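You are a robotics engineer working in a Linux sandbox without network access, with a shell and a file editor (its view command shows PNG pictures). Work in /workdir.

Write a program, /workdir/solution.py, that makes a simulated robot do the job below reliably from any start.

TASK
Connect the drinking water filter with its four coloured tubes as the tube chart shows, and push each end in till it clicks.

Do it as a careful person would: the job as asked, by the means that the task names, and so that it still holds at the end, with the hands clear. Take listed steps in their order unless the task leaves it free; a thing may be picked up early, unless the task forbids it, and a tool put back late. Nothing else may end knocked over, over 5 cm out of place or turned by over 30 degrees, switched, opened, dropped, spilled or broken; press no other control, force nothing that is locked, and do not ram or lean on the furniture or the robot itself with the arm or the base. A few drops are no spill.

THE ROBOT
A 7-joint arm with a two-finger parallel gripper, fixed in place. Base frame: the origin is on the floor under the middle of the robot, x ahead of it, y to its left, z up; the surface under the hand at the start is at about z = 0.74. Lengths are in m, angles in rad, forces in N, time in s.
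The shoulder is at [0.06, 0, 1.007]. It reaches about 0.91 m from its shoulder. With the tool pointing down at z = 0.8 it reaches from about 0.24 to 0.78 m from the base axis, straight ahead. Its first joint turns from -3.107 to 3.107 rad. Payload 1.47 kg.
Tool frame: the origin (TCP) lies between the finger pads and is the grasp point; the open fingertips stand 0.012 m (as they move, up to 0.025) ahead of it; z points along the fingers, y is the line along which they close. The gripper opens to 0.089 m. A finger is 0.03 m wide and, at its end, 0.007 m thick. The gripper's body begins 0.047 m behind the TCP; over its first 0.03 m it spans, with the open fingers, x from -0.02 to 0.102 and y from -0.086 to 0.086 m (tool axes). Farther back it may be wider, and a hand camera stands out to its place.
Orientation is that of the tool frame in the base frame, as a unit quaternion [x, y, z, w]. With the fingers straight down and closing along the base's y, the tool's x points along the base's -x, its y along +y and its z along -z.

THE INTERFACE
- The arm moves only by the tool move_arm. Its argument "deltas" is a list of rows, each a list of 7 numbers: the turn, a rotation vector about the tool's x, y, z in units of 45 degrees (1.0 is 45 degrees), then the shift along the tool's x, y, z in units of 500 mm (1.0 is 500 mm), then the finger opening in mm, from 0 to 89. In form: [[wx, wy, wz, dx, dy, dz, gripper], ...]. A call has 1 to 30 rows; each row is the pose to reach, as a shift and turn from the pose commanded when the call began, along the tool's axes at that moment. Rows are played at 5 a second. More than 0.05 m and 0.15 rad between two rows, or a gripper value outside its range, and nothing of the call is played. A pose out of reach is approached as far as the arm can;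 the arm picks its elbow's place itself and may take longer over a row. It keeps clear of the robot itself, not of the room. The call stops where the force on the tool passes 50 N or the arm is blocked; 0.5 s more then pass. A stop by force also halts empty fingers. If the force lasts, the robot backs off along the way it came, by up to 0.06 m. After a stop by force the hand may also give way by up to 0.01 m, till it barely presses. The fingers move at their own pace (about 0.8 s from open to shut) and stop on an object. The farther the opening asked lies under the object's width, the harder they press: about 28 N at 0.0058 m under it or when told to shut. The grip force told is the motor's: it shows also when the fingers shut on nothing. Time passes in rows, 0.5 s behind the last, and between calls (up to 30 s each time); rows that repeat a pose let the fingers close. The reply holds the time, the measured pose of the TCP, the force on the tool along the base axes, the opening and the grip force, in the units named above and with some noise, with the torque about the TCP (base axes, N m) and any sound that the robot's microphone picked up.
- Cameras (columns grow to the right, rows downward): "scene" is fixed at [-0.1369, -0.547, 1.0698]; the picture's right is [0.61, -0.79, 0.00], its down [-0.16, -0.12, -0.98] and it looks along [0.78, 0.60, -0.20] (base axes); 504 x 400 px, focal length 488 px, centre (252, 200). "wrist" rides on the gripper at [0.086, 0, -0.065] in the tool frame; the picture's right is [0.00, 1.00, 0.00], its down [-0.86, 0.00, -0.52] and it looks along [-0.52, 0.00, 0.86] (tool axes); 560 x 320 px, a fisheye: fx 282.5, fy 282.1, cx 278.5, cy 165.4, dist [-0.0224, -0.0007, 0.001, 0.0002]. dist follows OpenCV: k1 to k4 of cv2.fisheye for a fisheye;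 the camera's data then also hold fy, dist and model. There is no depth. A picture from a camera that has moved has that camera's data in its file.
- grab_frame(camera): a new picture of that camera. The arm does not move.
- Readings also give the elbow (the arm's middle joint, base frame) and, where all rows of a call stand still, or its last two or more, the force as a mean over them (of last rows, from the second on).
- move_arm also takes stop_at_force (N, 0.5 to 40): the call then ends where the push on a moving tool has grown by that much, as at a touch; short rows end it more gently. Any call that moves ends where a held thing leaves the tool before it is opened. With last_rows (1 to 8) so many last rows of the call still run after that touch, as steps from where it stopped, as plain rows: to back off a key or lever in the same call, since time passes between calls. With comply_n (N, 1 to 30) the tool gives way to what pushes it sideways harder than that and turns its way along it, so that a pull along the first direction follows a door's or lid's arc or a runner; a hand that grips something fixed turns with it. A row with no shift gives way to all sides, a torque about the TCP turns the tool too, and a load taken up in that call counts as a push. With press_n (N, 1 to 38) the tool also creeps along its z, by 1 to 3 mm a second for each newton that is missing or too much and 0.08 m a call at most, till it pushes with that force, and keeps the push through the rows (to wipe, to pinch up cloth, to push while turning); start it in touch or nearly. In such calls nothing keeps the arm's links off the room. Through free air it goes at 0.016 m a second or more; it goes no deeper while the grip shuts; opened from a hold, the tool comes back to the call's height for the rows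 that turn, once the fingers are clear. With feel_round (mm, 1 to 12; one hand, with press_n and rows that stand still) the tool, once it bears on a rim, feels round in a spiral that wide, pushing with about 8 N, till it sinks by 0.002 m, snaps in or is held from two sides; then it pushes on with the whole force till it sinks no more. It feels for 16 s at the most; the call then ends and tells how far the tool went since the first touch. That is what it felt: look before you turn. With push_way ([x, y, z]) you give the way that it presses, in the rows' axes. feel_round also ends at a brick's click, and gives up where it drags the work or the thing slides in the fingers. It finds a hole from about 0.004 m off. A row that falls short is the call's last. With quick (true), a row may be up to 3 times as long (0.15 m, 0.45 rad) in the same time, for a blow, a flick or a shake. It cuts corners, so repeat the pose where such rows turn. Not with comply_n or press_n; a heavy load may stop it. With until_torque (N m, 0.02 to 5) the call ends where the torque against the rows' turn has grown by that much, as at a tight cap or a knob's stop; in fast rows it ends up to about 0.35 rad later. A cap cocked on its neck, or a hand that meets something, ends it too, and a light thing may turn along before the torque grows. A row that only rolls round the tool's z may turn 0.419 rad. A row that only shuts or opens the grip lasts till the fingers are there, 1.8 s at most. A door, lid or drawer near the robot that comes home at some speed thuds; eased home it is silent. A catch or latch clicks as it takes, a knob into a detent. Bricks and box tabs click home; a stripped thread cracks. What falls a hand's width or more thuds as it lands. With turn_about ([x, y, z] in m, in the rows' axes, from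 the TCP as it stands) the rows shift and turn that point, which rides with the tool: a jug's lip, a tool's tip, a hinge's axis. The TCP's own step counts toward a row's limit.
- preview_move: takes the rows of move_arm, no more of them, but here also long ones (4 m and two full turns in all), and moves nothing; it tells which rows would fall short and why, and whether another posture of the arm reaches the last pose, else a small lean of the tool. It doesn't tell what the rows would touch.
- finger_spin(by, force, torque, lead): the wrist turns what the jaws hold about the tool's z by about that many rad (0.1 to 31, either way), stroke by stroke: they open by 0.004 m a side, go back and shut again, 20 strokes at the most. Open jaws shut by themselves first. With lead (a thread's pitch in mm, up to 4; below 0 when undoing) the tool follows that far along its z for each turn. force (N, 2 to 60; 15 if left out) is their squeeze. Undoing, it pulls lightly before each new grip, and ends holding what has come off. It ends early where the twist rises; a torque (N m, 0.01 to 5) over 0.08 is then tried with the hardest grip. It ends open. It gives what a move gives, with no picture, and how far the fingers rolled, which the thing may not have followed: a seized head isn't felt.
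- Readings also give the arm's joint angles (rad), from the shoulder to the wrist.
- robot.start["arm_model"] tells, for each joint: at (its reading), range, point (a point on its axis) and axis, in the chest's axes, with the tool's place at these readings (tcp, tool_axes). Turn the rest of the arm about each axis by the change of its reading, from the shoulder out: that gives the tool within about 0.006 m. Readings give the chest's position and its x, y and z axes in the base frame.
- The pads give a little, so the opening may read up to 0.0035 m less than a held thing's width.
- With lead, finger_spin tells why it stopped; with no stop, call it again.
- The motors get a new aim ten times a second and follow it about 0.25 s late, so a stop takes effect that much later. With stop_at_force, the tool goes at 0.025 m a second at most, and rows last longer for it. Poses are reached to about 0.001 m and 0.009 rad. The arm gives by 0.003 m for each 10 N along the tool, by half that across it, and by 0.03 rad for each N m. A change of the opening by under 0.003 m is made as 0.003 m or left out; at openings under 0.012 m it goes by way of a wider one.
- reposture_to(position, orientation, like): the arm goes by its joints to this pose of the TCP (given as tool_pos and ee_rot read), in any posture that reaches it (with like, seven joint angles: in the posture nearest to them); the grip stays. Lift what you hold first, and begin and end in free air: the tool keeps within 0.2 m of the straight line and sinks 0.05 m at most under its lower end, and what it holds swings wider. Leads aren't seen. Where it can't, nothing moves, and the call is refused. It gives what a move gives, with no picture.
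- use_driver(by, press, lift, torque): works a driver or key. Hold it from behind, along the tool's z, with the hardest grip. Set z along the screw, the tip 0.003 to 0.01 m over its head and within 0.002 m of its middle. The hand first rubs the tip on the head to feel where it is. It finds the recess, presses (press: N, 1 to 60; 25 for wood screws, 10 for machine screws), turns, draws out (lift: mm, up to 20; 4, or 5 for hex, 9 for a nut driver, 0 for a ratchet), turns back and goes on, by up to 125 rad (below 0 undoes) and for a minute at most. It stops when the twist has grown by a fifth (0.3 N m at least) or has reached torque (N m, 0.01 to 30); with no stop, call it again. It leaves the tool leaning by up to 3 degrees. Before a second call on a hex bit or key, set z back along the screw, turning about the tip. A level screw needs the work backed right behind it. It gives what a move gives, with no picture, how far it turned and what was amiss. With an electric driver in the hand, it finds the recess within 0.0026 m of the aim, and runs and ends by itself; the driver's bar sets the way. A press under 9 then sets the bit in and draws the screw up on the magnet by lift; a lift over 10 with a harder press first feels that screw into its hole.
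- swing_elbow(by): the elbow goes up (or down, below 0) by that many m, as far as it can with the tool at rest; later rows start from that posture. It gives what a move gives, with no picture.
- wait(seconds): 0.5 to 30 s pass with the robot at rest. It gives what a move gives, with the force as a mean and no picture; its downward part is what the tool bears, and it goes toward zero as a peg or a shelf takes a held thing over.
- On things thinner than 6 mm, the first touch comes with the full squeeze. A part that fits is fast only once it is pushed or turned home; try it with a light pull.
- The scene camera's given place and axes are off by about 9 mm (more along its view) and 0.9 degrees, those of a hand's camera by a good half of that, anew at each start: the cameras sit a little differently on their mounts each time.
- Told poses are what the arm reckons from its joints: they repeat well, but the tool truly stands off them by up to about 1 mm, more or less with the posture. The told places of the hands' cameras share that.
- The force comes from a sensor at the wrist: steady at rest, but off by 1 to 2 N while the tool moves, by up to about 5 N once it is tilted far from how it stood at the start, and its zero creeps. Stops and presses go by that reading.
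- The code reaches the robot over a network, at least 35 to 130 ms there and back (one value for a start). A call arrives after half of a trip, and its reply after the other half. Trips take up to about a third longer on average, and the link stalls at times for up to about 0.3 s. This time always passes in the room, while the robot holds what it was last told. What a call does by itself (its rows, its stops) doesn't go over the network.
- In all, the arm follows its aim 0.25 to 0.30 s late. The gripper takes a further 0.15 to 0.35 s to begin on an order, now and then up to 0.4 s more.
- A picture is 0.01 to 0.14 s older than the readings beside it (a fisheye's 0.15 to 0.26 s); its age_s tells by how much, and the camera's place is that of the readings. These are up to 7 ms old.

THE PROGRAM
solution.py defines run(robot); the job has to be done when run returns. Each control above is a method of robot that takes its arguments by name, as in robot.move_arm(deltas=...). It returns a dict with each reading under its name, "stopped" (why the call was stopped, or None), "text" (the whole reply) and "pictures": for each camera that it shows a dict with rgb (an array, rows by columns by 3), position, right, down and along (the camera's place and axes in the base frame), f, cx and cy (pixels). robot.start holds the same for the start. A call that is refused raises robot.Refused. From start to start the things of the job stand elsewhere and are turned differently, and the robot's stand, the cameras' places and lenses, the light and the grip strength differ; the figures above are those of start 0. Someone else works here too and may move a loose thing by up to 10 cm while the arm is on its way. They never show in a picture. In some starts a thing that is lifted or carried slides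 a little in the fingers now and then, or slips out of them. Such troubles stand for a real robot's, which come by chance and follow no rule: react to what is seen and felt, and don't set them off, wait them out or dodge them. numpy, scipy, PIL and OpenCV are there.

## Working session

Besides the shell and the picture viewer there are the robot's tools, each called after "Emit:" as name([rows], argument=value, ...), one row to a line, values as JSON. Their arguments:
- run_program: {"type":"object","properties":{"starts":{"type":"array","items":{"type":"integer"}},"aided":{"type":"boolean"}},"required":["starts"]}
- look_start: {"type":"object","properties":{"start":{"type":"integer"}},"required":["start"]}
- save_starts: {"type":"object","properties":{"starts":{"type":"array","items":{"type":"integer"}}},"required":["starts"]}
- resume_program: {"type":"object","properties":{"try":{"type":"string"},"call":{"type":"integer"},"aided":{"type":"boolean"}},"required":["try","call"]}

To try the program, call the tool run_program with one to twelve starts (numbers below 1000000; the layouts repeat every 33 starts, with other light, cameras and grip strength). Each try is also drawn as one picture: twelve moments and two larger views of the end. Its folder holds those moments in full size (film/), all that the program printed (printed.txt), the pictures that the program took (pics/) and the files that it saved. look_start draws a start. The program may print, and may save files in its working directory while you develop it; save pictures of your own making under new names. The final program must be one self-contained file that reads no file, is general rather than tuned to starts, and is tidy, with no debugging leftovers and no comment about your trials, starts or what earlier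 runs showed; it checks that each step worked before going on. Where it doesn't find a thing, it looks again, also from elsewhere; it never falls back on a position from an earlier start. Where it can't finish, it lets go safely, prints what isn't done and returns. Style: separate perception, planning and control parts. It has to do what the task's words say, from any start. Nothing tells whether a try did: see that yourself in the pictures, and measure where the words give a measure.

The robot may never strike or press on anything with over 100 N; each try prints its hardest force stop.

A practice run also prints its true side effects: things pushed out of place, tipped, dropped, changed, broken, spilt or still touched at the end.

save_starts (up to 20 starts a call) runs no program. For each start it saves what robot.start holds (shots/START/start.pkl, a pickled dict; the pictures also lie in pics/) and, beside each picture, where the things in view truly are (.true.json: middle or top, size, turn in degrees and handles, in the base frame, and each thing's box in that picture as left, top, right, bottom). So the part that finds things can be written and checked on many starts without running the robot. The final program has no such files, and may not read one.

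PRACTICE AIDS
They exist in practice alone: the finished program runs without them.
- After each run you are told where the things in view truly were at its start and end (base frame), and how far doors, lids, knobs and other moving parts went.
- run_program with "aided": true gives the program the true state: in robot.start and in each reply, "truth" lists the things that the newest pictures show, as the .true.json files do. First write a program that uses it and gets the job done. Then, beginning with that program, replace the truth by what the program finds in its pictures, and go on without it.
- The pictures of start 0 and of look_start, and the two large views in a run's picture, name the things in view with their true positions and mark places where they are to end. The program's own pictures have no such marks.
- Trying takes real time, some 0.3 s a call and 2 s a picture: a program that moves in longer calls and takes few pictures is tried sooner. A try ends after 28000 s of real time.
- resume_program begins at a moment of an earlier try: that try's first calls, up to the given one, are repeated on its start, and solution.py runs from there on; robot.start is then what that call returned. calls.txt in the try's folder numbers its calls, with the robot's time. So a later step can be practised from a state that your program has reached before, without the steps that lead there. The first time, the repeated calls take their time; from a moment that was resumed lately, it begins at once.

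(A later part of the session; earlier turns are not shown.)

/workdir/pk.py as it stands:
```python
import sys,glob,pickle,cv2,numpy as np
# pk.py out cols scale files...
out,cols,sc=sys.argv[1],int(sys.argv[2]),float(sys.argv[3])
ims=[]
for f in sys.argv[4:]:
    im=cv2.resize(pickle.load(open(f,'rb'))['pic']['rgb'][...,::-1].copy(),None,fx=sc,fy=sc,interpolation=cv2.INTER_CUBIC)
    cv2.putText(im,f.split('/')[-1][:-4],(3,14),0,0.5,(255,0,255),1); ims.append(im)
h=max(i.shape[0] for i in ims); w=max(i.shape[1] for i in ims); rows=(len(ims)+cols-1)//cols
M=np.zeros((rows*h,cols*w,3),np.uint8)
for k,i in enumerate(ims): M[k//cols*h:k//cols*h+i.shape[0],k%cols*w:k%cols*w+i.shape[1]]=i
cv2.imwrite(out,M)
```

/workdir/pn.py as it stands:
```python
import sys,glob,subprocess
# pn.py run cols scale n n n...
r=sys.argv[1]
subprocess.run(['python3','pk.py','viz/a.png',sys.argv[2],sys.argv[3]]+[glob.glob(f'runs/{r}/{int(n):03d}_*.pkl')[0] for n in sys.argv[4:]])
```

Emit:
run_program(starts=[109,119,122,114,118,127,121,115,110,116,126,130], aided=true)

```text
start 109: the program ran to its end; ended at 1149 s after 527 calls; force stops 0; side effects: none; picture: runs/036_start109/film.png
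truly, at the start (base frame, m): red tube middle [0.741, -0.277, 0.747]; red tube end middle [0.66, -0.331, 0.748], turned -44.0 degrees; red tube end middle [0.671, -0.347, 0.748], turned -56.0 degrees; yellow tube middle [0.614, 0.421, 0.744]; yellow tube end middle [0.485, 0.405, 0.747], turned -73.0 degrees; yellow tube end middle [0.498, 0.363, 0.747], turned -73.0 degrees; green tube middle [0.667, -0.24, 0.744]; green tube end middle [0.554, -0.175, 0.747], turned -111.0 degrees; green tube end middle [0.541, -0.217, 0.747], turned -110.0 degrees; blue tube middle [0.613, 0.536, 0.744]; blue tube end middle [0.513, 0.533, 0.747], turned -76.0 degrees; blue tube end middle [0.524, 0.491, 0.747], turned -76.0 degrees; drinking water filter middle [0.629, 0.112, 0.778], turned -90.0 degrees; tube chart middle [0.891, 0.021, 0.873], turned -94.0 degrees
truly, at the end (base frame, m): red tube middle [0.629, 0.259, 0.908]; red tube end middle [0.701, 0.237, 0.822], turned -125.0 degrees; red tube end middle [0.558, 0.297, 0.822], turned -68.0 degrees; yellow tube middle [0.635, 0.101, 0.91]; yellow tube end middle [0.7, -0.013, 0.822], turned 16.0 degrees; yellow tube end middle [0.629, 0.237, 0.822], turned -97.0 degrees; green tube middle [0.597, 0.111, 0.929]; green tube end middle [0.558, 0.237, 0.822], turned -145.0 degrees; green tube end middle [0.628, -0.013, 0.822], turned -140.0 degrees; blue tube middle [0.63, -0.042, 0.912]; blue tube end middle [0.557, -0.013, 0.822], turned -64.0 degrees; blue tube end middle [0.7, -0.073, 0.822], turned -87.0 degrees; drinking water filter middle [0.629, 0.112, 0.778], turned -90.0 degrees
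All eight ends are home.

start 119: the program ran to its end; ended at 811 s after 396 calls; force stops 0; side effects: none; picture: runs/036_start119/film.png
truly, at the start (base frame, m): red tube middle [0.511, -0.291, 0.744]; red tube end middle [0.412, -0.272, 0.747], turned -88.0 degrees; red tube end middle [0.413, -0.316, 0.747], turned -88.0 degrees; yellow tube middle [0.566, 0.318, 0.744]; yellow tube end middle [0.436, 0.319, 0.747], turned -80.0 degrees; yellow tube end middle [0.443, 0.276, 0.747], turned -82.0 degrees; green tube middle [0.465, -0.206, 0.753]; green tube end middle [0.381, -0.149, 0.747], turned -61.0 degrees; green tube end middle [0.402, -0.188, 0.747], turned -60.0 degrees; blue tube middle [0.658, 0.373, 0.747]; blue tube end middle [0.564, 0.347, 0.753], turned -61.0 degrees; blue tube end middle [0.574, 0.32, 0.748], turned -69.0 degrees
truly, at the end (base frame, m): red tube middle [0.582, 0.153, 0.911]; red tube end middle [0.654, 0.128, 0.822], turned -122.0 degrees; red tube end middle [0.51, 0.184, 0.823], turned -113.0 degrees; yellow tube middle [0.595, -0.008, 0.913]; yellow tube end middle [0.661, -0.122, 0.823], turned -9.0 degrees; yellow tube end middle [0.583, 0.125, 0.822], turned -104.0 degrees; green tube middle [0.513, -0.017, 0.872]; green tube end middle [0.511, 0.123, 0.823], turned -172.0 degrees; green tube end middle [0.589, -0.124, 0.822], turned -169.0 degrees; blue tube middle [0.589, -0.157, 0.912]; blue tube end middle [0.663, -0.182, 0.822], turned 111.0 degrees; blue tube end middle [0.517, -0.126, 0.822], turned 117.0 degrees; drinking water filter middle [0.586, 0.001, 0.778], turned -89.0 degrees
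All eight ends are home.

start 122: the program ran to its end; ended at 1801 s after 819 calls; force stops 0; side effects: none; picture: runs/036_start122/film.png
truly, at the start (base frame, m): red tube middle [0.572, -0.427, 0.747]; red tube end middle [0.472, -0.428, 0.748], turned -76.0 degrees; red tube end middle [0.482, -0.471, 0.748], turned -77.0 degrees; yellow tube middle [0.549, 0.209, 0.744]; yellow tube end middle [0.427, 0.251, 0.747], turned -102.0 degrees; yellow tube end middle [0.418, 0.208, 0.747], turned -102.0 degrees; green tube middle [0.634, -0.393, 0.745]; green tube end middle [0.52, -0.332, 0.747], turned -109.0 degrees; green tube end middle [0.51, -0.366, 0.748], turned -113.0 degrees; blue tube middle [0.717, 0.32, 0.744]; blue tube end middle [0.619, 0.342, 0.747], turned -90.0 degrees; blue tube end middle [0.619, 0.298, 0.747], turned -90.0 degrees; drinking water filter middle [0.582, -0.051, 0.778], turned -82.0 degrees
truly, at the end (base frame, m): red tube middle [0.562, 0.104, 0.913]; red tube end middle [0.487, 0.123, 0.822], turned 47.0 degrees; red tube end middle [0.637, 0.083, 0.822], turned 3.0 degrees; yellow tube middle [0.59, -0.059, 0.915]; yellow tube end middle [0.566, 0.073, 0.822], turned 45.0 degrees; yellow tube end middle [0.67, -0.165, 0.822], turned -171.0 degrees; green tube middle [0.55, -0.057, 0.927]; green tube end middle [0.495, 0.063, 0.822], turned -172.0 degrees; green tube end middle [0.599, -0.174, 0.822], turned -160.0 degrees; blue tube middle [0.604, -0.203, 0.912]; blue tube end middle [0.528, -0.184, 0.823], turned -77.0 degrees; blue tube end middle [0.678, -0.225, 0.822], turned -83.0 degrees; drinking water filter middle [0.582, -0.051, 0.778], turned -82.0 degrees; tube chart middle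 [0.858, -0.037, 0.873], turned -89.0 degrees
Stopping: cap []

start 114: the program ran to its end; ended at 978 s after 473 calls; force stops 0; side effects: none; picture: runs/036_start114/film.png
truly, at the start (base frame, m): red tube middle [0.543, -0.278, 0.744]; red tube end middle [0.445, -0.297, 0.747], turned -66.0 degrees; red tube end middle [0.463, -0.337, 0.747], turned -66.0 degrees; yellow tube middle [0.632, 0.324, 0.744]; yellow tube end middle [0.503, 0.337, 0.747], turned -86.0 degrees; yellow tube end middle [0.506, 0.293, 0.747], turned -86.0 degrees; green tube middle [0.679, -0.217, 0.744]; green tube end middle [0.55, -0.231, 0.747], turned -74.0 degrees; green tube end middle [0.563, -0.273, 0.748], turned -74.0 degrees; blue tube middle [0.498, 0.364, 0.752]; blue tube end middle [0.404, 0.33, 0.749], turned -57.0 degrees; blue tube end middle [0.428, 0.293, 0.748], turned -58.0 degrees
truly, at the end (base frame, m): red tube middle [0.617, 0.197, 0.912]; red tube end middle [0.69, 0.174, 0.822], turned -141.0 degrees; red tube end middle [0.544, 0.227, 0.823], turned -129.0 degrees; yellow tube middle [0.629, 0.034, 0.91]; yellow tube end middle [0.7, -0.076, 0.822], turned 33.0 degrees; yellow tube end middle [0.618, 0.17, 0.822], turned -96.0 degrees; green tube middle [0.587, 0.045, 0.927]; green tube end middle [0.628, -0.079, 0.822], turned 16.0 degrees; green tube end middle [0.546, 0.167, 0.822], turned 2.0 degrees; blue tube middle [0.626, -0.117, 0.912]; blue tube end middle [0.557, -0.082, 0.822], turned -32.0 degrees; blue tube end middle [0.703, -0.136, 0.822], turned -55.0 degrees; drinking water filter middle [0.623, 0.046, 0.778], turned -88.0 degrees
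All eight ends are home.

start 118: the program ran to its end; ended at 1201 s after 574 calls; force stops 0; side effects: none; picture: runs/036_start118/film.png
truly, at the start (base frame, m): red tube middle [0.727, -0.324, 0.744]; red tube end middle [0.627, -0.322, 0.747], turned -78.0 degrees; red tube end middle [0.635, -0.365, 0.747], turned -78.0 degrees; yellow tube middle [0.734, 0.298, 0.744]; yellow tube end middle [0.62, 0.359, 0.747], turned -110.0 degrees; yellow tube end middle [0.605, 0.318, 0.747], turned -110.0 degrees; green tube middle [0.565, -0.264, 0.744]; green tube end middle [0.462, -0.19, 0.747], turned -123.0 degrees; green tube end middle [0.439, -0.227, 0.747], turned -123.0 degrees; blue tube middle [0.55, 0.349, 0.744]; blue tube end middle [0.463, 0.339, 0.747], turned -89.0 degrees; blue tube end middle [0.464, 0.295, 0.747], turned -89.0 degrees
truly, at the end (base frame, m): red tube middle [0.667, 0.189, 0.911]; red tube end middle [0.739, 0.164, 0.822], turned -134.0 degrees; red tube end middle [0.596, 0.223, 0.822], turned -116.0 degrees; yellow tube middle [0.674, 0.028, 0.911]; yellow tube end middle [0.742, -0.086, 0.822], turned 9.0 degrees; yellow tube end middle [0.668, 0.163, 0.822], turned -104.0 degrees; green tube middle [0.618, 0.036, 0.925]; green tube end middle [0.67, -0.086, 0.822], turned 18.0 degrees; green tube end middle [0.596, 0.163, 0.822], turned 8.0 degrees; blue tube middle [0.686, -0.098, 0.894]; blue tube end middle [0.598, -0.087, 0.822], turned 176.0 degrees; blue tube end middle [0.742, -0.146, 0.822], turned 148.0 degrees; drinking water filter middle [0.669, 0.039, 0.778], turned -89.0 degrees
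All eight ends are home.

start 127: the program ran to its end; ended at 1119 s after 539 calls; force stops 0; side effects: none; picture: runs/036_start127/film.png
truly, at the start (base frame, m): red tube middle [0.66, -0.321, 0.744]; red tube end middle [0.572, -0.272, 0.747], turned -106.0 degrees; red tube end middle [0.559, -0.314, 0.747], turned -106.0 degrees; yellow tube middle [0.46, 0.245, 0.749]; yellow tube end middle [0.394, 0.241, 0.747], turned -129.0 degrees; yellow tube end middle [0.367, 0.206, 0.747], turned -128.0 degrees; green tube middle [0.611, -0.239, 0.744]; green tube end middle [0.485, -0.219, 0.747], turned -95.0 degrees; green tube end middle [0.481, -0.263, 0.747], turned -95.0 degrees; blue tube middle [0.534, 0.376, 0.744]; blue tube end middle [0.441, 0.413, 0.747], turned -99.0 degrees; blue tube end middle [0.434, 0.369, 0.747], turned -99.0 degrees
truly, at the end (base frame, m): red tube middle [0.593, 0.198, 0.911]; red tube end middle [0.664, 0.169, 0.822], turned -170.0 degrees; red tube end middle [0.526, 0.241, 0.822], turned -126.0 degrees; yellow tube middle [0.65, 0.046, 0.885]; yellow tube end middle [0.642, -0.08, 0.822], turned 113.0 degrees; yellow tube end middle [0.592, 0.175, 0.822], turned -112.0 degrees; green tube middle [0.564, 0.057, 0.924]; green tube end middle [0.521, 0.181, 0.822], turned 177.0 degrees; green tube end middle [0.57, -0.073, 0.822], turned -150.0 degrees; blue tube middle [0.569, -0.102, 0.913]; blue tube end middle [0.499, -0.068, 0.822], turned -55.0 degrees; blue tube end middle [0.636, -0.14, 0.822], turned -72.0 degrees; drinking water filter middle [0.581, 0.051, 0.778], turned -95.0 degrees
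All eight ends are home.

start 121: the program ran to its end; ended at 1808 s after 772 calls; force stops 0; side effects: purifier blue tube b is still touched; picture: runs/036_start121/film.png
truly, at the start (base frame, m): red tube middle [0.582, -0.344, 0.744]; red tube end middle [0.482, -0.353, 0.747], turned -72.0 degrees; red tube end middle [0.495, -0.395, 0.747], turned -72.0 degrees; yellow tube middle [0.802, 0.214, 0.744]; yellow tube end middle [0.7, 0.244, 0.747], turned -126.0 degrees; yellow tube end middle [0.674, 0.209, 0.747], turned -126.0 degrees; green tube middle [0.571, -0.262, 0.755]; green tube end middle [0.45, -0.216, 0.747], turned -97.0 degrees; green tube end middle [0.446, -0.259, 0.747], turned -97.0 degrees; blue tube middle [0.54, 0.203, 0.744]; blue tube end middle [0.441, 0.224, 0.747], turned -89.0 degrees; blue tube end middle [0.442, 0.18, 0.747], turned -89.0 degrees; drinking water filter middle [0.61, -0.054, 0.778], turned -92.0 degrees; tube chart middle [0.904, -0.011, 0.873], turned -92.0 degrees
truly, at the end (base frame, m): red tube middle [0.622, 0.11, 0.912]; red tube end middle [0.546, 0.134, 0.822], turned -48.0 degrees; red tube end middle [0.686, 0.068, 0.822], turned -41.0 degrees; yellow tube middle [0.562, 0.104, 0.898]; yellow tube end middle [0.614, 0.071, 0.822], turned -121.0 degrees; yellow tube end middle [0.592, 0.099, 0.768], turned -112.0 degrees; green tube middle [0.6, -0.044, 0.924]; green tube end middle [0.604, -0.178, 0.822], turned 94.0 degrees; green tube end middle [0.543, 0.074, 0.822], turned 12.0 degrees; blue tube middle [0.597, -0.192, 0.94]; blue tube end middle [0.532, -0.175, 0.822], turned -69.0 degrees; blue tube end middle [0.673, -0.242, 0.891], turned -99.0 degrees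; drinking water filter middle [0.61, -0.054, 0.778], turned -92.0 degrees; tube chart middle [0.904, -0.011, 0.873], turned -92.0 degrees
Stopping: cap ['yellow tube in SEDIMENT OUT', 'blue tube in TAP']

start 115: the program ran to its end; ended at 1751 s after 807 calls; force stops 1, the hardest at 50 N; side effects: none; picture: runs/036_start115/film.png
truly, at the start (base frame, m): red tube middle [0.472, -0.364, 0.744]; red tube end middle [0.372, -0.35, 0.747], turned -86.0 degrees; red tube end middle [0.376, -0.394, 0.747], turned -86.0 degrees; yellow tube middle [0.479, 0.173, 0.744]; yellow tube end middle [0.372, 0.15, 0.747], turned -95.0 degrees; yellow tube end middle [0.368, 0.106, 0.747], turned -95.0 degrees; green tube middle [0.468, -0.238, 0.751]; green tube end middle [0.4, -0.175, 0.747], turned -64.0 degrees; green tube end middle [0.419, -0.214, 0.747], turned -63.0 degrees; blue tube middle [0.514, 0.276, 0.744]; blue tube end middle [0.421, 0.314, 0.747], turned -99.0 degrees; blue tube end middle [0.414, 0.27, 0.747], turned -99.0 degrees; drinking water filter middle [0.593, -0.052, 0.778], turned -90.0 degrees; tube chart middle [0.836, 0.041, 0.873], turned -88.0 degrees
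truly, at the end (base frame, m): red tube middle [0.591, 0.1, 0.911]; red tube end middle [0.663, 0.073, 0.822], turned -119.0 degrees; red tube end middle [0.519, 0.131, 0.822], turned -125.0 degrees; yellow tube middle [0.617, -0.058, 0.921]; yellow tube end middle [0.665, -0.177, 0.822], turned 68.0 degrees; yellow tube end middle [0.591, 0.072, 0.822], turned -129.0 degrees; green tube middle [0.557, -0.076, 0.881]; green tube end middle [0.519, 0.071, 0.822], turned 133.0 degrees; green tube end middle [0.593, -0.177, 0.822], turned 123.0 degrees; blue tube middle [0.608, -0.223, 0.873]; blue tube end middle [0.522, -0.178, 0.823], turned -77.0 degrees; blue tube end middle [0.666, -0.237, 0.822], turned -83.0 degrees; drinking water filter middle [0.592, -0.053, 0.778], turned -89.0 degrees; tube chart middle [0.836, 0.041, 0.873], turned -88.0 degrees
All eight ends are home.

start 110: the program ran to its end; ended at 955 s after 456 calls; force stops 0; side effects: none; picture: runs/036_start110/film.png
truly, at the start (base frame, m): red tube middle [0.496, -0.247, 0.744]; red tube end middle [0.396, -0.243, 0.747], turned -80.0 degrees; red tube end middle [0.404, -0.286, 0.747], turned -80.0 degrees; yellow tube middle [0.482, 0.31, 0.748]; yellow tube end middle [0.361, 0.265, 0.748], turned -59.0 degrees; yellow tube end middle [0.381, 0.229, 0.748], turned -61.0 degrees; green tube middle [0.607, -0.316, 0.744]; green tube end middle [0.48, -0.287, 0.747], turned -93.0 degrees; green tube end middle [0.478, -0.33, 0.747], turned -93.0 degrees; blue tube middle [0.563, 0.277, 0.744]; blue tube end middle [0.463, 0.293, 0.748], turned -86.0 degrees; blue tube end middle [0.468, 0.244, 0.747], turned -84.0 degrees; drinking water filter middle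 [0.542, 0.008, 0.778], turned -90.0 degrees
truly, at the end (base frame, m): red tube middle [0.541, 0.159, 0.912]; red tube end middle [0.613, 0.134, 0.822], turned -132.0 degrees; red tube end middle [0.469, 0.192, 0.822], turned -121.0 degrees; yellow tube middle [0.548, 0.0, 0.914]; yellow tube end middle [0.541, 0.133, 0.822], turned 33.0 degrees; yellow tube end middle [0.615, -0.116, 0.822], turned 166.0 degrees; green tube middle [0.509, 0.006, 0.927]; green tube end middle [0.469, 0.132, 0.822], turned 179.0 degrees; green tube end middle [0.543, -0.116, 0.822], turned -169.0 degrees; blue tube middle [0.545, -0.145, 0.913]; blue tube end middle [0.471, -0.118, 0.823], turned -62.0 degrees; blue tube end middle [0.615, -0.176, 0.822], turned -80.0 degrees; drinking water filter middle [0.542, 0.008, 0.778], turned -90.0 degrees
All eight ends are home.

start 116: the program ran to its end; ended at 1303 s after 630 calls; force stops 0; side effects: none; picture: runs/036_start116/film.png
truly, at the start (base frame, m): red tube middle [0.569, -0.445, 0.744]; red tube end middle [0.495, -0.377, 0.747], turned -120.0 degrees; red tube end middle [0.473, -0.415, 0.747], turned -120.0 degrees; yellow tube middle [0.72, 0.224, 0.744]; yellow tube end middle [0.612, 0.295, 0.747], turned -113.0 degrees; yellow tube end middle [0.594, 0.255, 0.747], turned -113.0 degrees; green tube middle [0.652, -0.284, 0.744]; green tube end middle [0.529, -0.245, 0.747], turned -98.0 degrees; green tube end middle [0.523, -0.288, 0.747], turned -98.0 degrees; blue tube middle [0.509, 0.248, 0.744]; blue tube end middle [0.429, 0.297, 0.747], turned -120.0 degrees; blue tube end middle [0.407, 0.259, 0.747], turned -120.0 degrees; drinking water filter middle [0.539, 0.004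, 0.778], turned -93.0 degrees
truly, at the end (base frame, m): red tube middle [0.546, 0.154, 0.911]; red tube end middle [0.616, 0.125, 0.822], turned -128.0 degrees; red tube end middle [0.476, 0.192, 0.822], turned -121.0 degrees; yellow tube middle [0.542, -0.005, 0.911]; yellow tube end middle [0.545, 0.128, 0.822], turned 41.0 degrees; yellow tube end middle [0.604, -0.124, 0.822], turned 154.0 degrees; green tube middle [0.511, 0.005, 0.927]; green tube end middle [0.473, 0.132, 0.822], turned -179.0 degrees; green tube end middle [0.532, -0.121, 0.822], turned -142.0 degrees; blue tube middle [0.54, -0.142, 0.909]; blue tube end middle [0.601, -0.184, 0.822], turned -129.0 degrees; blue tube end middle [0.461, -0.118, 0.822], turned 130.0 degrees; drinking water filter middle [0.539, 0.004, 0.778], turned -93.0 degrees
All eight ends are home.

start 126: the program ran to its end; ended at 869 s after 430 calls; force stops 0; side effects: none; picture: runs/036_start126/film.png
truly, at the start (base frame, m): red tube middle [0.568, -0.306, 0.744]; red tube end middle [0.468, -0.317, 0.747], turned -71.0 degrees; red tube end middle [0.482, -0.359, 0.747], turned -71.0 degrees; yellow tube middle [0.498, 0.269, 0.753]; yellow tube end middle [0.393, 0.276, 0.747], turned -110.0 degrees; yellow tube end middle [0.378, 0.235, 0.747], turned -110.0 degrees; green tube middle [0.483, -0.212, 0.745]; green tube end middle [0.411, -0.115, 0.747], turned -84.0 degrees; green tube end middle [0.414, -0.159, 0.747], turned -87.0 degrees; blue tube middle [0.528, 0.346, 0.744]; blue tube end middle [0.429, 0.363, 0.747], turned -87.0 degrees; blue tube end middle [0.431, 0.319, 0.747], turned -87.0 degrees; drinking water filter middle [0.586, 0.043, 0.778],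 turned -94.0 degrees
truly, at the end (base frame, m): red tube middle [0.596, 0.192, 0.912]; red tube end middle [0.666, 0.163, 0.822], turned -155.0 degrees; red tube end middle [0.528, 0.232, 0.823], turned -128.0 degrees; yellow tube middle [0.613, 0.023, 0.892]; yellow tube end middle [0.649, -0.086, 0.822], turned 72.0 degrees; yellow tube end middle [0.595, 0.167, 0.822], turned -116.0 degrees; green tube middle [0.491, 0.036, 0.859]; green tube end middle [0.523, 0.172, 0.822], turned 165.0 degrees; green tube end middle [0.577, -0.081, 0.822], turned 144.0 degrees; blue tube middle [0.576, -0.111, 0.912]; blue tube end middle [0.505, -0.077, 0.822], turned -55.0 degrees; blue tube end middle [0.644, -0.147, 0.822], turned -77.0 degrees; drinking water filter middle [0.586, 0.043, 0.778], turned -94.0 degrees
All eight ends are home.

start 130: the program ran to its end; ended at 972 s after 507 calls; force stops 0; side effects: none; picture: runs/036_start130/film.png
truly, at the start (base frame, m): red tube middle [0.67, -0.35, 0.744]; red tube end middle [0.57, -0.364, 0.747], turned -69.0 degrees; red tube end middle [0.586, -0.405, 0.747], turned -69.0 degrees; yellow tube middle [0.506, 0.226, 0.744]; yellow tube end middle [0.384, 0.249, 0.747], turned -101.0 degrees; yellow tube end middle [0.376, 0.206, 0.747], turned -101.0 degrees; green tube middle [0.476, -0.172, 0.751]; green tube end middle [0.365, -0.131, 0.747], turned -60.0 degrees; green tube end middle [0.388, -0.168, 0.747], turned -59.0 degrees; blue tube middle [0.671, 0.351, 0.744]; blue tube end middle [0.595, 0.416, 0.747], turned -118.0 degrees; blue tube end middle [0.574, 0.378, 0.747], turned -118.0 degrees; drinking water filter middle [0.595, -0.012, 0.778], turned -90.0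 degrees; tube chart middle [0.843, -0.032, 0.873], turned -95.0 degrees
truly, at the end (base frame, m): red tube middle [0.594, 0.14, 0.91]; red tube end middle [0.666, 0.114, 0.822], turned -116.0 degrees; red tube end middle [0.523, 0.173, 0.822], turned -113.0 degrees; yellow tube middle [0.603, -0.023, 0.909]; yellow tube end middle [0.595, 0.113, 0.822], turned 40.0 degrees; yellow tube end middle [0.667, -0.136, 0.823], turned 157.0 degrees; green tube middle [0.508, -0.027, 0.876]; green tube end middle [0.522, 0.113, 0.822], turned -175.0 degrees; green tube end middle [0.595, -0.136, 0.822], turned 158.0 degrees; blue tube middle [0.596, -0.166, 0.912]; blue tube end middle [0.523, -0.137, 0.823], turned -70.0 degrees; blue tube end middle [0.667, -0.196, 0.822], turned -100.0 degrees; drinking water filter middle [0.595, -0.012, 0.778], turned -90.0 degrees
All eight ends are home.
```

```bash
cd /workdir && cat > sm.sh <<'E'
for r in "$@"; do echo "== $r"; awk '/^   t=/{split($1,a,"=");t=a[2]} /^   pic/{p=$2} /^The |PLUGGED|^ second|^ first|^ shift|^ swivel|^ move|^ plan|^ spread|^ cost None|RESISTS|HELD|^ entry/{print int(t), "p" p, $0}' runs/$r/log.txt | sed 's/np.float64//g; s/array//g; s/  */ /g' | cut -c1-${W:-110}; done
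E
sh sm.sh 036_start122 036_start121 036_start115
```

```text
== 036_start122
30 p8 plan 4.9 1.4 lean 32 [168. 58. 0.] -1
65 p10 first CARBON IN -45 -1
108 p12 PLUGGED yellow CARBON IN 1 0.002
134 p17 second SEDIMENT OUT 1.2 0.0 lean 32 [118. -30. 2.] round -142 to -120 wide 0.0
203 p20 PLUGGED yellow SEDIMENT OUT 1 0.001
215 p22 spread [ 0.5715 -0.3488 0.7663] [ 0.5928 -0.2928 0.7663] [-20.8117 0. 0. ]
242 p24 move [((1.4), 105, ([135., -4., -10.]), ([ 0.544, -0.284, 0.783])), None]
304 p27 plan 7.1 1.7 lean 39 [-49. 51. -0.] 1
343 p29 first POLISH IN 98 -1
385 p31 PLUGGED green POLISH IN 1 0.0005
411 p36 second CARBON OUT 1.7 0.4 lean 32 [-88. -33. 17.] round 88 to -90 wide 0.0
481 p39 PLUGGED green CARBON OUT 1 0.001
504 p43 plan 3.7 1.0 lean 39 [-125. 51. -0.] 1
522 p44 The red tube: something is in the fingers' way.
556 p49 spread [ 0.5008 -0.3611 0.7663] [ 0.548 -0.4157 0.7663] [-105.5018 0. 0. ]
587 p53 spread [ 0.5173 -0.3951 0.7663] [ 0.4452 -0.393 0.7663] [-125.352 0. 0. ]
624 p57 spread [ 0.4762 -0.3951 0.7663] [ 0.5279 -0.4495 0.7663] [-99.6268 0. 0. ]
656 p61 spread [ 0.4999 -0.4288 0.7663] [ 0.425 -0.4268 0.7663] [-128.3807 0. 0. ]
677 p61 The red tube: no end lies well enough to be taken.
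700 p64 spread [ 0.4507 -0.4319 0.7663] [ 0.5025 -0.4861 0.7663] [-99.4317 0. 0. ]
732 p68 plan 4.5 1.8 lean 39 [-146. 51. -0.] 1
749 p69 The red tube: something is in the fingers' way.
783 p74 spread [ 0.479 -0.4621 0.7663] [ 0.4009 -0.463 0.7663] [-129.1607 0. 0. ]
819 p78 spread [ 0.4252 -0.4623 0.7663] [ 0.4802 -0.5224 0.7663] [-95.0577 0. 0. ]
859 p82 spread [ 0.4422 -0.5146 0.7663] [ 0.3701 -0.5134 0.7663] [-124.6477 0. 0. ]
896 p86 spread [ 0.4015 -0.5196 0.7663] [ 0.454 -0.5691 0.7663] [-99.6509 0. 0. ]
913 p86 The red tube: no end lies well enough to be taken.
1004 p100 move [None, ((0.7), 90, ([-197., 0., 0.]), ([ 0.394, -0.453, 0.767]))]
1025 p100 The red tube: the fingers have not caught it.
1107 p114 move [None, ((0.7), 90, ([-17., -0., -0.]), ([ 0.394, -0.453, 0.767]))]
1122 p114 The red tube: the fingers have not caught it.
1149 p117 move [((1.3), 105, ([180., -15., -0.]), ([0.62 , 0.343, 0.77 ])), None]
1285 p120 plan 3.2 1.4 lean 39 [-79. 51. -0.] -1
1317 p122 first POLISH OUT -165 -1
1355 p124 PLUGGED blue POLISH OUT 1 0.0024999999999999996
1376 p129 second TAP 1.1 0.2 lean 32 [-112. -43. -5.] round 53 to -120 wide 0.0
1434 p132 PLUGGED blue TAP 1 0.001
1547 p151 move [None, ((1.9), 90, ([52., -0., 0.]), ([ 0.451, -0.514, 0.767]))]
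1612 p153 plan 2.9 1.1 lean 39 [-99. 51. -0.] 1
1649 p155 first SUPPLY 135 1
1694 p157 PLUGGED red SUPPLY 1 0.001
1714 p162 second SEDIMENT IN 0.9 0.2 lean 32 [135. -30. 11.] round -63 to 90 wide 0.0
1771 p165 PLUGGED red SEDIMENT IN 1 0.0
== 036_start121
34 p8 move [((1.3), 105, ([144., -15., 0.]), ([0.7 , 0.243, 0.77 ])), None]
180 p11 plan 5.6 1.4 lean 32 [-87. 58. -0.] -1
206 p13 first CARBON IN 172 1
255 p15 PLUGGED yellow CARBON IN 1 0.0015000000000000005
285 p20 second SEDIMENT OUT 8.5 4.7 lean 52 [67. -4. 15.] round -145 to -158 wide 0.0
304 p21 The yellow tube: the end is not where it was.
316 p21 RESISTS
325 p21 HELD 0.0
377 p27 cost None
377 p27 shift 35.0 None
377 p27 swivel [-105. -120.]
432 p32 cost None
432 p32 shift 35.0 None
432 p32 swivel [-120. -112.5]
484 p37 cost None
484 p37 The yellow tube: its free end does not hang well enough to be taken.
529 p43 cost None
529 p43 shift 35.0 None
529 p43 swivel [-112.5 -120. ]
581 p48 cost None
581 p48 shift 35.0 None
581 p48 swivel [-105. -97.5]
631 p53 cost None
631 p53 The yellow tube: its free end does not hang well enough to be taken.
677 p59 cost None
677 p59 shift 35.0 None
677 p59 swivel [-105. -97.5]
730 p64 cost None
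730 p64 shift 35.0 None
730 p64 swivel [-112.5 -120. ]
789 p69 cost None
789 p69 The yellow tube: its free end does not hang well enough to be taken.
827 p75 cost None
827 p75 shift 35.0 None
827 p75 swivel [-105. -97.5]
879 p80 cost None
879 p80 shift 35.0 None
879 p80 swivel [-105. -97.5]
948 p87 cost None
948 p87 The yellow tube: its free end does not hang well enough to be taken.
993 p93 cost None
993 p93 shift 35.0 None
993 p93 swivel [-105. -120.]
1047 p98 cost None
1047 p98 shift 35.0 None
1047 p98 swivel [-120. -127.5]
1118 p105 cost None
1118 p105 The yellow tube: its free end does not hang well enough to be taken.
1140 p108 plan 4.5 1.7 lean 39 [-187. 51. 0.] 1
1171 p110 first POLISH IN -75 1
1214 p112 PLUGGED green POLISH IN 1 0.0005
1234 p117 second CARBON OUT 3.1 2.2 lean 25 [-158. -42. -9.] round 89 to -90 wide 0.0
1355 p120 PLUGGED green CARBON OUT 1 0.001
1368 p122 plan 16.2 2.0 lean 39 [-162. 51. -0.] -1
1368 p122 move [((0.9), 65, ([-162., 25., -0.]), ([ 0.499, -0.348, 0.771])), None]
1434 p125 plan 15.1 1.4 lean 32 [-78. 58. -0.] 1
1464 p127 first SEDIMENT IN -105 1
1503 p129 PLUGGED red SEDIMENT IN 1 0.0005
1539 p136 swivel [ -75. -105.]
1611 p143 second SUPPLY 8.0 2.1 lean 39 [119. -51. -7.] round 6 to 120 wide 0.0
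1671 p146 PLUGGED red SUPPLY 1 0.0015000000000000005
1677 p148 plan 2.8 1.2 lean 39 [183. 51. -0.] -1
1708 p150 first POLISH OUT -165 -1
1758 p152 PLUGGED blue POLISH OUT 1 0.0005
1780 p157 second TAP 0.8 0.2 lean 32 [-101. -43. -6.] round 38 to -128 wide 0.0
== 036_start115
28 p8 plan 6.6 1.6 lean 45 [176. 45. 0.] 1
63 p10 first CARBON IN 172 1
102 p12 PLUGGED yellow CARBON IN 1 0.001
148 p19 second SEDIMENT OUT 2.7 1.6 lean 39 [42. -8. -5.] round -132 to -165 wide 0.0
229 p22 PLUGGED yellow SEDIMENT OUT 1 0.0015000000000000005
236 p24 plan 5.3 3.0 lean 53 [-155. 37. -0.] -1
249 p25 The green tube: something is in the fingers' way.
275 p28 plan 8.5 6.2 lean 53 [-155. 37. -0.] -1
305 p30 first POLISH IN 90 -1
351 p32 PLUGGED green POLISH IN 1 0.0015000000000000005
369 p37 second CARBON OUT 13.4 11.4 lean 60 [-152. -6. 8.] round 90 to -105 wide 0.19
410 p38 The green tube: it slipped out of the fingers.
491 p50 cost None
491 p50 shift 18.2 ((6.7), ([-0.063, 0.03 , 0.07 ]), ([-4., 37., -0.]), -75, ([ 0.12 , 0.043, -0.054]))
505 p50 The green tube: the fingers have not caught it.
556 p58 cost None
556 p58 shift 35.0 None
556 p58 swivel [127.5 75. ]
627 p65 The green tube: its free end was not found.
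679 p73 cost None
679 p73 shift 35.0 None
679 p73 swivel [75. 82.5]
737 p80 cost None
737 p80 shift 35.0 None
737 p80 swivel [82.5 90. ]
793 p87 cost None
793 p87 The green tube: its free end does not hang well enough to be taken.
848 p95 cost None
848 p95 shift 35.0 None
848 p95 swivel [75. 82.5]
907 p102 cost None
907 p102 shift 35.0 None
907 p102 swivel [127.5 75. ]
967 p109 The green tube: its free end was not found.
990 p112 plan 3.7 1.2 lean 39 [-176. 51. -0.] 1
1018 p114 first SUPPLY 150 1
1068 p116 PLUGGED red SUPPLY 1 0.001
1089 p121 second SEDIMENT IN 1.7 0.1 lean 32 [ 90. -43. 6.] round -73 to 90 wide 0.0
1147 p124 PLUGGED red SEDIMENT IN 1 0.001
1158 p126 plan 2.5 1.0 lean 39 [171. 50. 0.] -1
1189 p128 first POLISH OUT -165 -1
1235 p130 PLUGGED blue POLISH OUT 1 0.0024999999999999996
1257 p135 second TAP 0.8 0.3 lean 32 [-115. -42. -8.] round 48 to -120 wide 0.0
1314 p138 PLUGGED blue TAP 1 0.0005
1363 p149 shift 27.1 ((4.2), ([0., 0., 0.]), ([-146., -22., 15.]), 0, ([-0.051, 0.028, 0.004]))
1461 p155 shift 23.6 ((1.6), ([0., 0., 0.]), ([-150., -5., -17.]), 15, ([-0.026, 0.005, 0.001]))
1536 p161 second CARBON OUT 40.3 3.8 lean 45 [-144. 17. -19.] round 115 to -105 wide 0.0
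1673 p164 PLUGGED green CARBON OUT 0 0.0055000000000000005
1673 p164 The green tube: it has not clicked home in CARBON OUT.
1722 p166 PLUGGED green CARBON OUT 1 0.001
```

```bash
cd /workdir && W=80 sh sm.sh 036_start109 036_start119 036_start114 036_start118 036_start127 036_start110 036_start116 036_start126 036_start130 | grep -E '==|The |spread|move|shift|swivel'
```

```text
== 036_start109
31 p8 move [((1.4), 85, ([197., 5., -0.]), ([0.508, 0.366, 0.769])), None]
514 p39 spread [ 0.6931 -0.2924 0.7669] [ 0.653 -0.2478 0.7669] [-138.0841 0. 0.
536 p41 move [((2.2), 105, ([-129., -15., -0.]), ([ 0.673, -0.351, 0.77 ])), Non
747 p53 swivel [135. 180.]
911 p65 move [((1.3), 105, ([194., -15., -0.]), ([0.514, 0.534, 0.77 ])), None]
== 036_start119
544 p50 spread [0.59 0.3573 0.7661] [0.6016 0.2984 0.7661] [11.2046 0. 0. ]
563 p52 move [((1.0), 85, ([181., 5., -0.]), ([0.54 , 0.377, 0.768])), None]
== 036_start114
34 p8 move [((1.3), 105, ([184., -15., -0.]), ([0.507, 0.293, 0.768])), None]
282 p25 move [((6.3), 65, ([-163., 25., -0.]), ([ 0.568, -0.227, 0.77 ])), ((1.1
== 036_start118
32 p8 move [((1.0), 85, ([160., 5., 0.]), ([0.614, 0.316, 0.768])), None]
563 p41 move [((1.3), 105, ([-169., -15., -0.]), ([ 0.637, -0.364, 0.77 ])), Non
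992 p75 swivel [ -82.5 -157.5]
1049 p80 swivel [ -75. -127.5]
== 036_start127
162 p20 The yellow tube: the end is not where it was.
244 p28 The yellow tube: the hand does not get to it.
622 p57 move [((1.6), 85, ([-197., 5., 0.]), ([ 0.569, -0.317, 0.769])), None]
== 036_start110
228 p22 move [((0.9), 65, ([-184., 25., 0.]), ([ 0.495, -0.331, 0.77 ])), None]
544 p41 spread [ 0.4485 -0.2655 0.7656] [ 0.4528 -0.3253 0.7656] [-175.9268 0. 0
== 036_start116
26 p8 move [((1.0), 85, ([157., 5., 0.]), ([0.621, 0.291, 0.768])), None]
322 p25 move [((1.4), 85, ([-188., 5., 0.]), ([ 0.538, -0.246, 0.769])), None]
613 p42 move [((1.6), 85, ([-210., 5., 0.]), ([ 0.481, -0.42 , 0.769])), None]
985 p72 swivel [-105. -172.5]
1035 p77 swivel [-150. -180.]
1094 p84 The blue tube: its free end does not hang well enough to be taken.
1148 p92 swivel [-135. -165.]
== 036_start126
228 p22 move [((1.3), 65, ([-177., 25., -0.]), ([ 0.428, -0.114, 0.77 ])), None]
298 p26 The green tube: something is in the fingers' way.
== 036_start130
431 p38 move [((1.3), 105, ([-160., -15., -0.]), ([ 0.587, -0.405, 0.771])), Non
693 p55 move [((1.3), 105, ([152., -15., 0.]), ([0.596, 0.416, 0.771])), None]
```

```bash
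cd /workdir && python pn.py 036_start122 3 1.1 42 44 48 52 56 68 69 86 100 && python lg.py 036_start122 495 600 | cut -c1-190
```

```text
 t=499.2 [0.465 -0.428 0.8564] [-150 3 0] err [-0.1 -0.6 -0.1] F [-0.6, 0.3, 0.5] w 0.0305 q [-0.8 0.5 0. 1.7 -0.1 1. 1.9] el 1.24
 pic 42 locate
 t=504.3 [0.4608 -0.4422 0.8576] [-30 -12 0] err [0.7 -0.4 0.4] F [-0.3, 0.6, 0.2] w 0.0305 q [-1.1 0.7 0.4 1.3 -0.3 1.3 -0.1] el 1.19
 pic 43 locate
 END found4 red m0.71 [0.4432 -0.4463 0.7481] az+90 -34 tilt 90.6 err [2.3 1.1 -1.] true yaw 147.0 tilt 95
 plan 3.7 1.0 lean 39 [-125. 51. -0.] 1
 t=515.9 [0.4563 -0.4271 0.8081] [-125 51 0] err [-0.1 -0.3 -0.2] F [-1.1, 0.2, 0.3] w 0.0305 q [-0.3 0.7 -0.3 1.7 -0.9 1. 2.2] el 1.20
 pic 44 take
 END take red m0.71 [0.4426 -0.4461 0.7472] az+90 -35 tilt 90.0 err [1.7 1.3 -1.8] true yaw 147.0 tilt 95
 t=521.1 [0.4557 -0.4274 0.7815] [-125 51 0] err [-0.5 -0.5 13.3] F [-1.2, 0.0, 1.8] w 0.0305 q [-0.3 0.8 -0.3 1.7 -0.9 1. 2.3] el 1.19 stopped in row 4: TOUCH
 t=522.4 [0.4571 -0.4261 0.7818] [-126 51 0] err [0.9 0.8 13.6] F [-1.4, 0.3, 1.7] w 0.0305 q [-0.3 0.8 -0.3 1.7 -0.9 1. 2.3] el 1.19 stopped in row 3: TOUCH
The red tube: something is in the fingers' way.
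 t=526.8 [0.4979 -0.3689 0.8382] [-126 51 0] err [0.1 0.3 -0.2] F [-1.4, -0.1, 0.6] w 0.0305 q [-0.2 0.7 -0.2 1.7 -0.8 1.2 2.2] el 1.21
 t=529.8 [0.4118 -0.297 1.0901] [-126 0 0] err [0.1 -0.5 0.1] F [-0.6, 0.2, 0.6] w 0.0305 q [-0.4 -0.1 -0.3 1.8 -0. 1.4 1.5] el 1.30
 t=532.2 [0.4118 -0.2971 1.09] [-126 0 0] err [0.1 -0.6 0.] F [-0.7, 0.5, 0.7] w 0.0804 q [-0.4 -0.1 -0.3 1.8 -0. 1.4 1.5] el 1.30
 t=534.4 [0.4118 -0.2971 1.09] [-126 0 0] err [0.1 -0.6 0.] F [-0.6, 0.4, 0.6] w 0.0312 q [-0.4 -0.1 -0.3 1.8 -0. 1.4 1.5] el 1.30
 t=537.4 [0.5904 0.0219 1.0676] [-140 9 0] err [-0.6 -0.7 -0.6] F [-0.3, 0.5, 0.3] w 0.0312 q [0. 0.3 0.1 1.3 -0.1 1.6 2.5] el 1.27
 pic 45 overviews
search 0.34 [0.582 -0.049 0.816 0.157]
 follow [(([0.583, -0.05 , 0.816, 0.134]), 2), (([0.583, -0.05 , 0.816, 0.134]), 2)]
 STATE 8 call None
 t=543.2 [0.4419 -0.4442 0.8569] [-135 -12 0] err [-0.2 -0.2 -0.] F [-0.3, 0.3, 1.0] w 0.0312 q [-0.8 0.5 -0.2 1.6 0.4 1. 1.2] el 1.23
 pic 46 locate
 t=545.6 [0.4991 -0.3868 0.8327] [-135 33 0] err [-0.2 0. -0.3] F [-0.6, -0.1, 0.4] w 0.0312 q [-0.2 0.7 -0.5 1.6 -0.3 1.1 2.] el 1.20
 pic 47 locate
 END found2 red m0.67 [0.4426 -0.4461 0.7516] az+90 -33 tilt 95.8 err [1.5 0.3 1.1] true yaw 148.0 tilt 97
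 t=551.5 [0.4375 -0.4332 0.86] [-195 -12 0] err [-0.8 -0.4 0.] F [0.2, 0.3, 0.5] w 0.0312 q [-0.5 0.4 -0.4 1.9 0.4 0.7 2.2] el 1.26
 pic 48 locate
 t=556.2 [0.4522 -0.4476 0.8598] [-75 -12 0] err [-0.2 -0.7 -0.2] F [-0.2, 0.4, 0.5] w 0.0312 q [-0.8 0.7 -0.1 1.4 0.1 1.3 0.4] el 1.20
 pic 49 locate
 END found4 red m0.73 [0.4706 -0.4526 0.7509] az+90 2 tilt 90.3 err [0.4 0.8 0.9] true yaw -180.0 tilt 90
 END found3 red m0.72 [0.4427 -0.4462 0.7508] az+90 -33 tilt 96.3 err [1.7 0.3 0.2] true yaw 148.0 tilt 97
 spread [0.5008 -0.3611 0.7663] [0.548 -0.4157 0.7663] [-105.5018 0. 0.]
 t=564.3 [0.5001 -0.3615 0.8063] [-106 0 0] err [-0.7 -0.4 0.] F [-0.4, 0.2, 0.7] w 0.0312 q [-0.5 0.5 -0.2 1.8 0.1 0.8 1.1] el 1.23
 t=568.1 [0.5005 -0.3614 0.7661] [-106 0 0] err [-0.3 -0.3 -0.2] F [-0.4, 0.2, 0.9] w 0.0312 q [-0.5 0.6 -0.2 1.8 0.2 0.7 1.] el 1.22
 t=572.0 [0.5472 -0.416 0.7654] [-106 0 0] err [-0.8 -0.3 -0.9] F [-0.5, 0.2, 0.9] w 0.0312 q [-0.6 0.8 -0.2 1.4 0.1 0.9 1.1] el 1.17
 t=573.0 [0.547 -0.4158 0.8251] [-106 0 0] err [-1. -0.1 -1.2] F [-0.6, 0.7, 0.8] w 0.0312 q [-0.6 0.7 -0.2 1.4 0.1 1. 1.1] el 1.19
 t=574.6 [0.4566 -0.4491 0.86] [-105 -12 0] err [-0.2 -0. 0.2] F [-0.3, 0.9, 0.6] w 0.0312 q [-0.8 0.6 -0.1 1.4 0.3 1.2 0.8] el 1.21
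 pic 50 locate
 t=577.1 [0.4772 -0.3716 0.8359] [-105 33 0] err [-0.6 -0.7 0.1] F [-0.7, -0.1, 0.4] w 0.0312 q [-0.1 0.4 -0.5 2. -0.6 0.6 1.7] el 1.25
 pic 51 locate
 END found2 red m0.74 [0.4882 -0.4929 0.751] az+90 -17 tilt 88.1 err [0.8 1.2 -0.8] true yaw 162.0 tilt 91
 t=583.7 [0.474 -0.4809 0.8598] [0 3 0] err [-0.6 0.1 -0.5] F [-0.6, 0.7, 0.8] w 0.0312 q [-1. 0.6 0.2 1.5 -0.1 1. -0.8] el 1.21
 pic 52 locate
 t=587.6 [0.5118 -0.4472 0.8543] [60 -27 0] err [0.2 -0.4 -0.1] F [-0.6, 0.1, 0.6] w 0.0312 q [-0.7 0.6 0.1 1.5 -0.6 1. -1.3] el 1.21
 pic 53 locate
 END found4 red m0.74 [0.4885 -0.4932 0.7504] az+90 -17 tilt 89.4 err [1.1 1. -1.5] true yaw 162.0 tilt 91
 END found3 red m0.72 [0.4648 -0.4772 0.7481] az+90 -53 tilt 95.1 err [1.1 -0. -2.4] true yaw 128.0 tilt 96
 spread [0.5173 -0.3951 0.7663] [0.4452 -0.393 0.7663] [-125.352 0. 0.]
 t=599.3 [0.5166 -0.3981 0.809] [-113 -1 0] err [-0.3 0.4 -0.5] F [-0.6, 0.9, 0.1] w 0.0312 q [-0.5 0.6 -0.2 1.6 0.2 0.9 1.1] el 1.21
```

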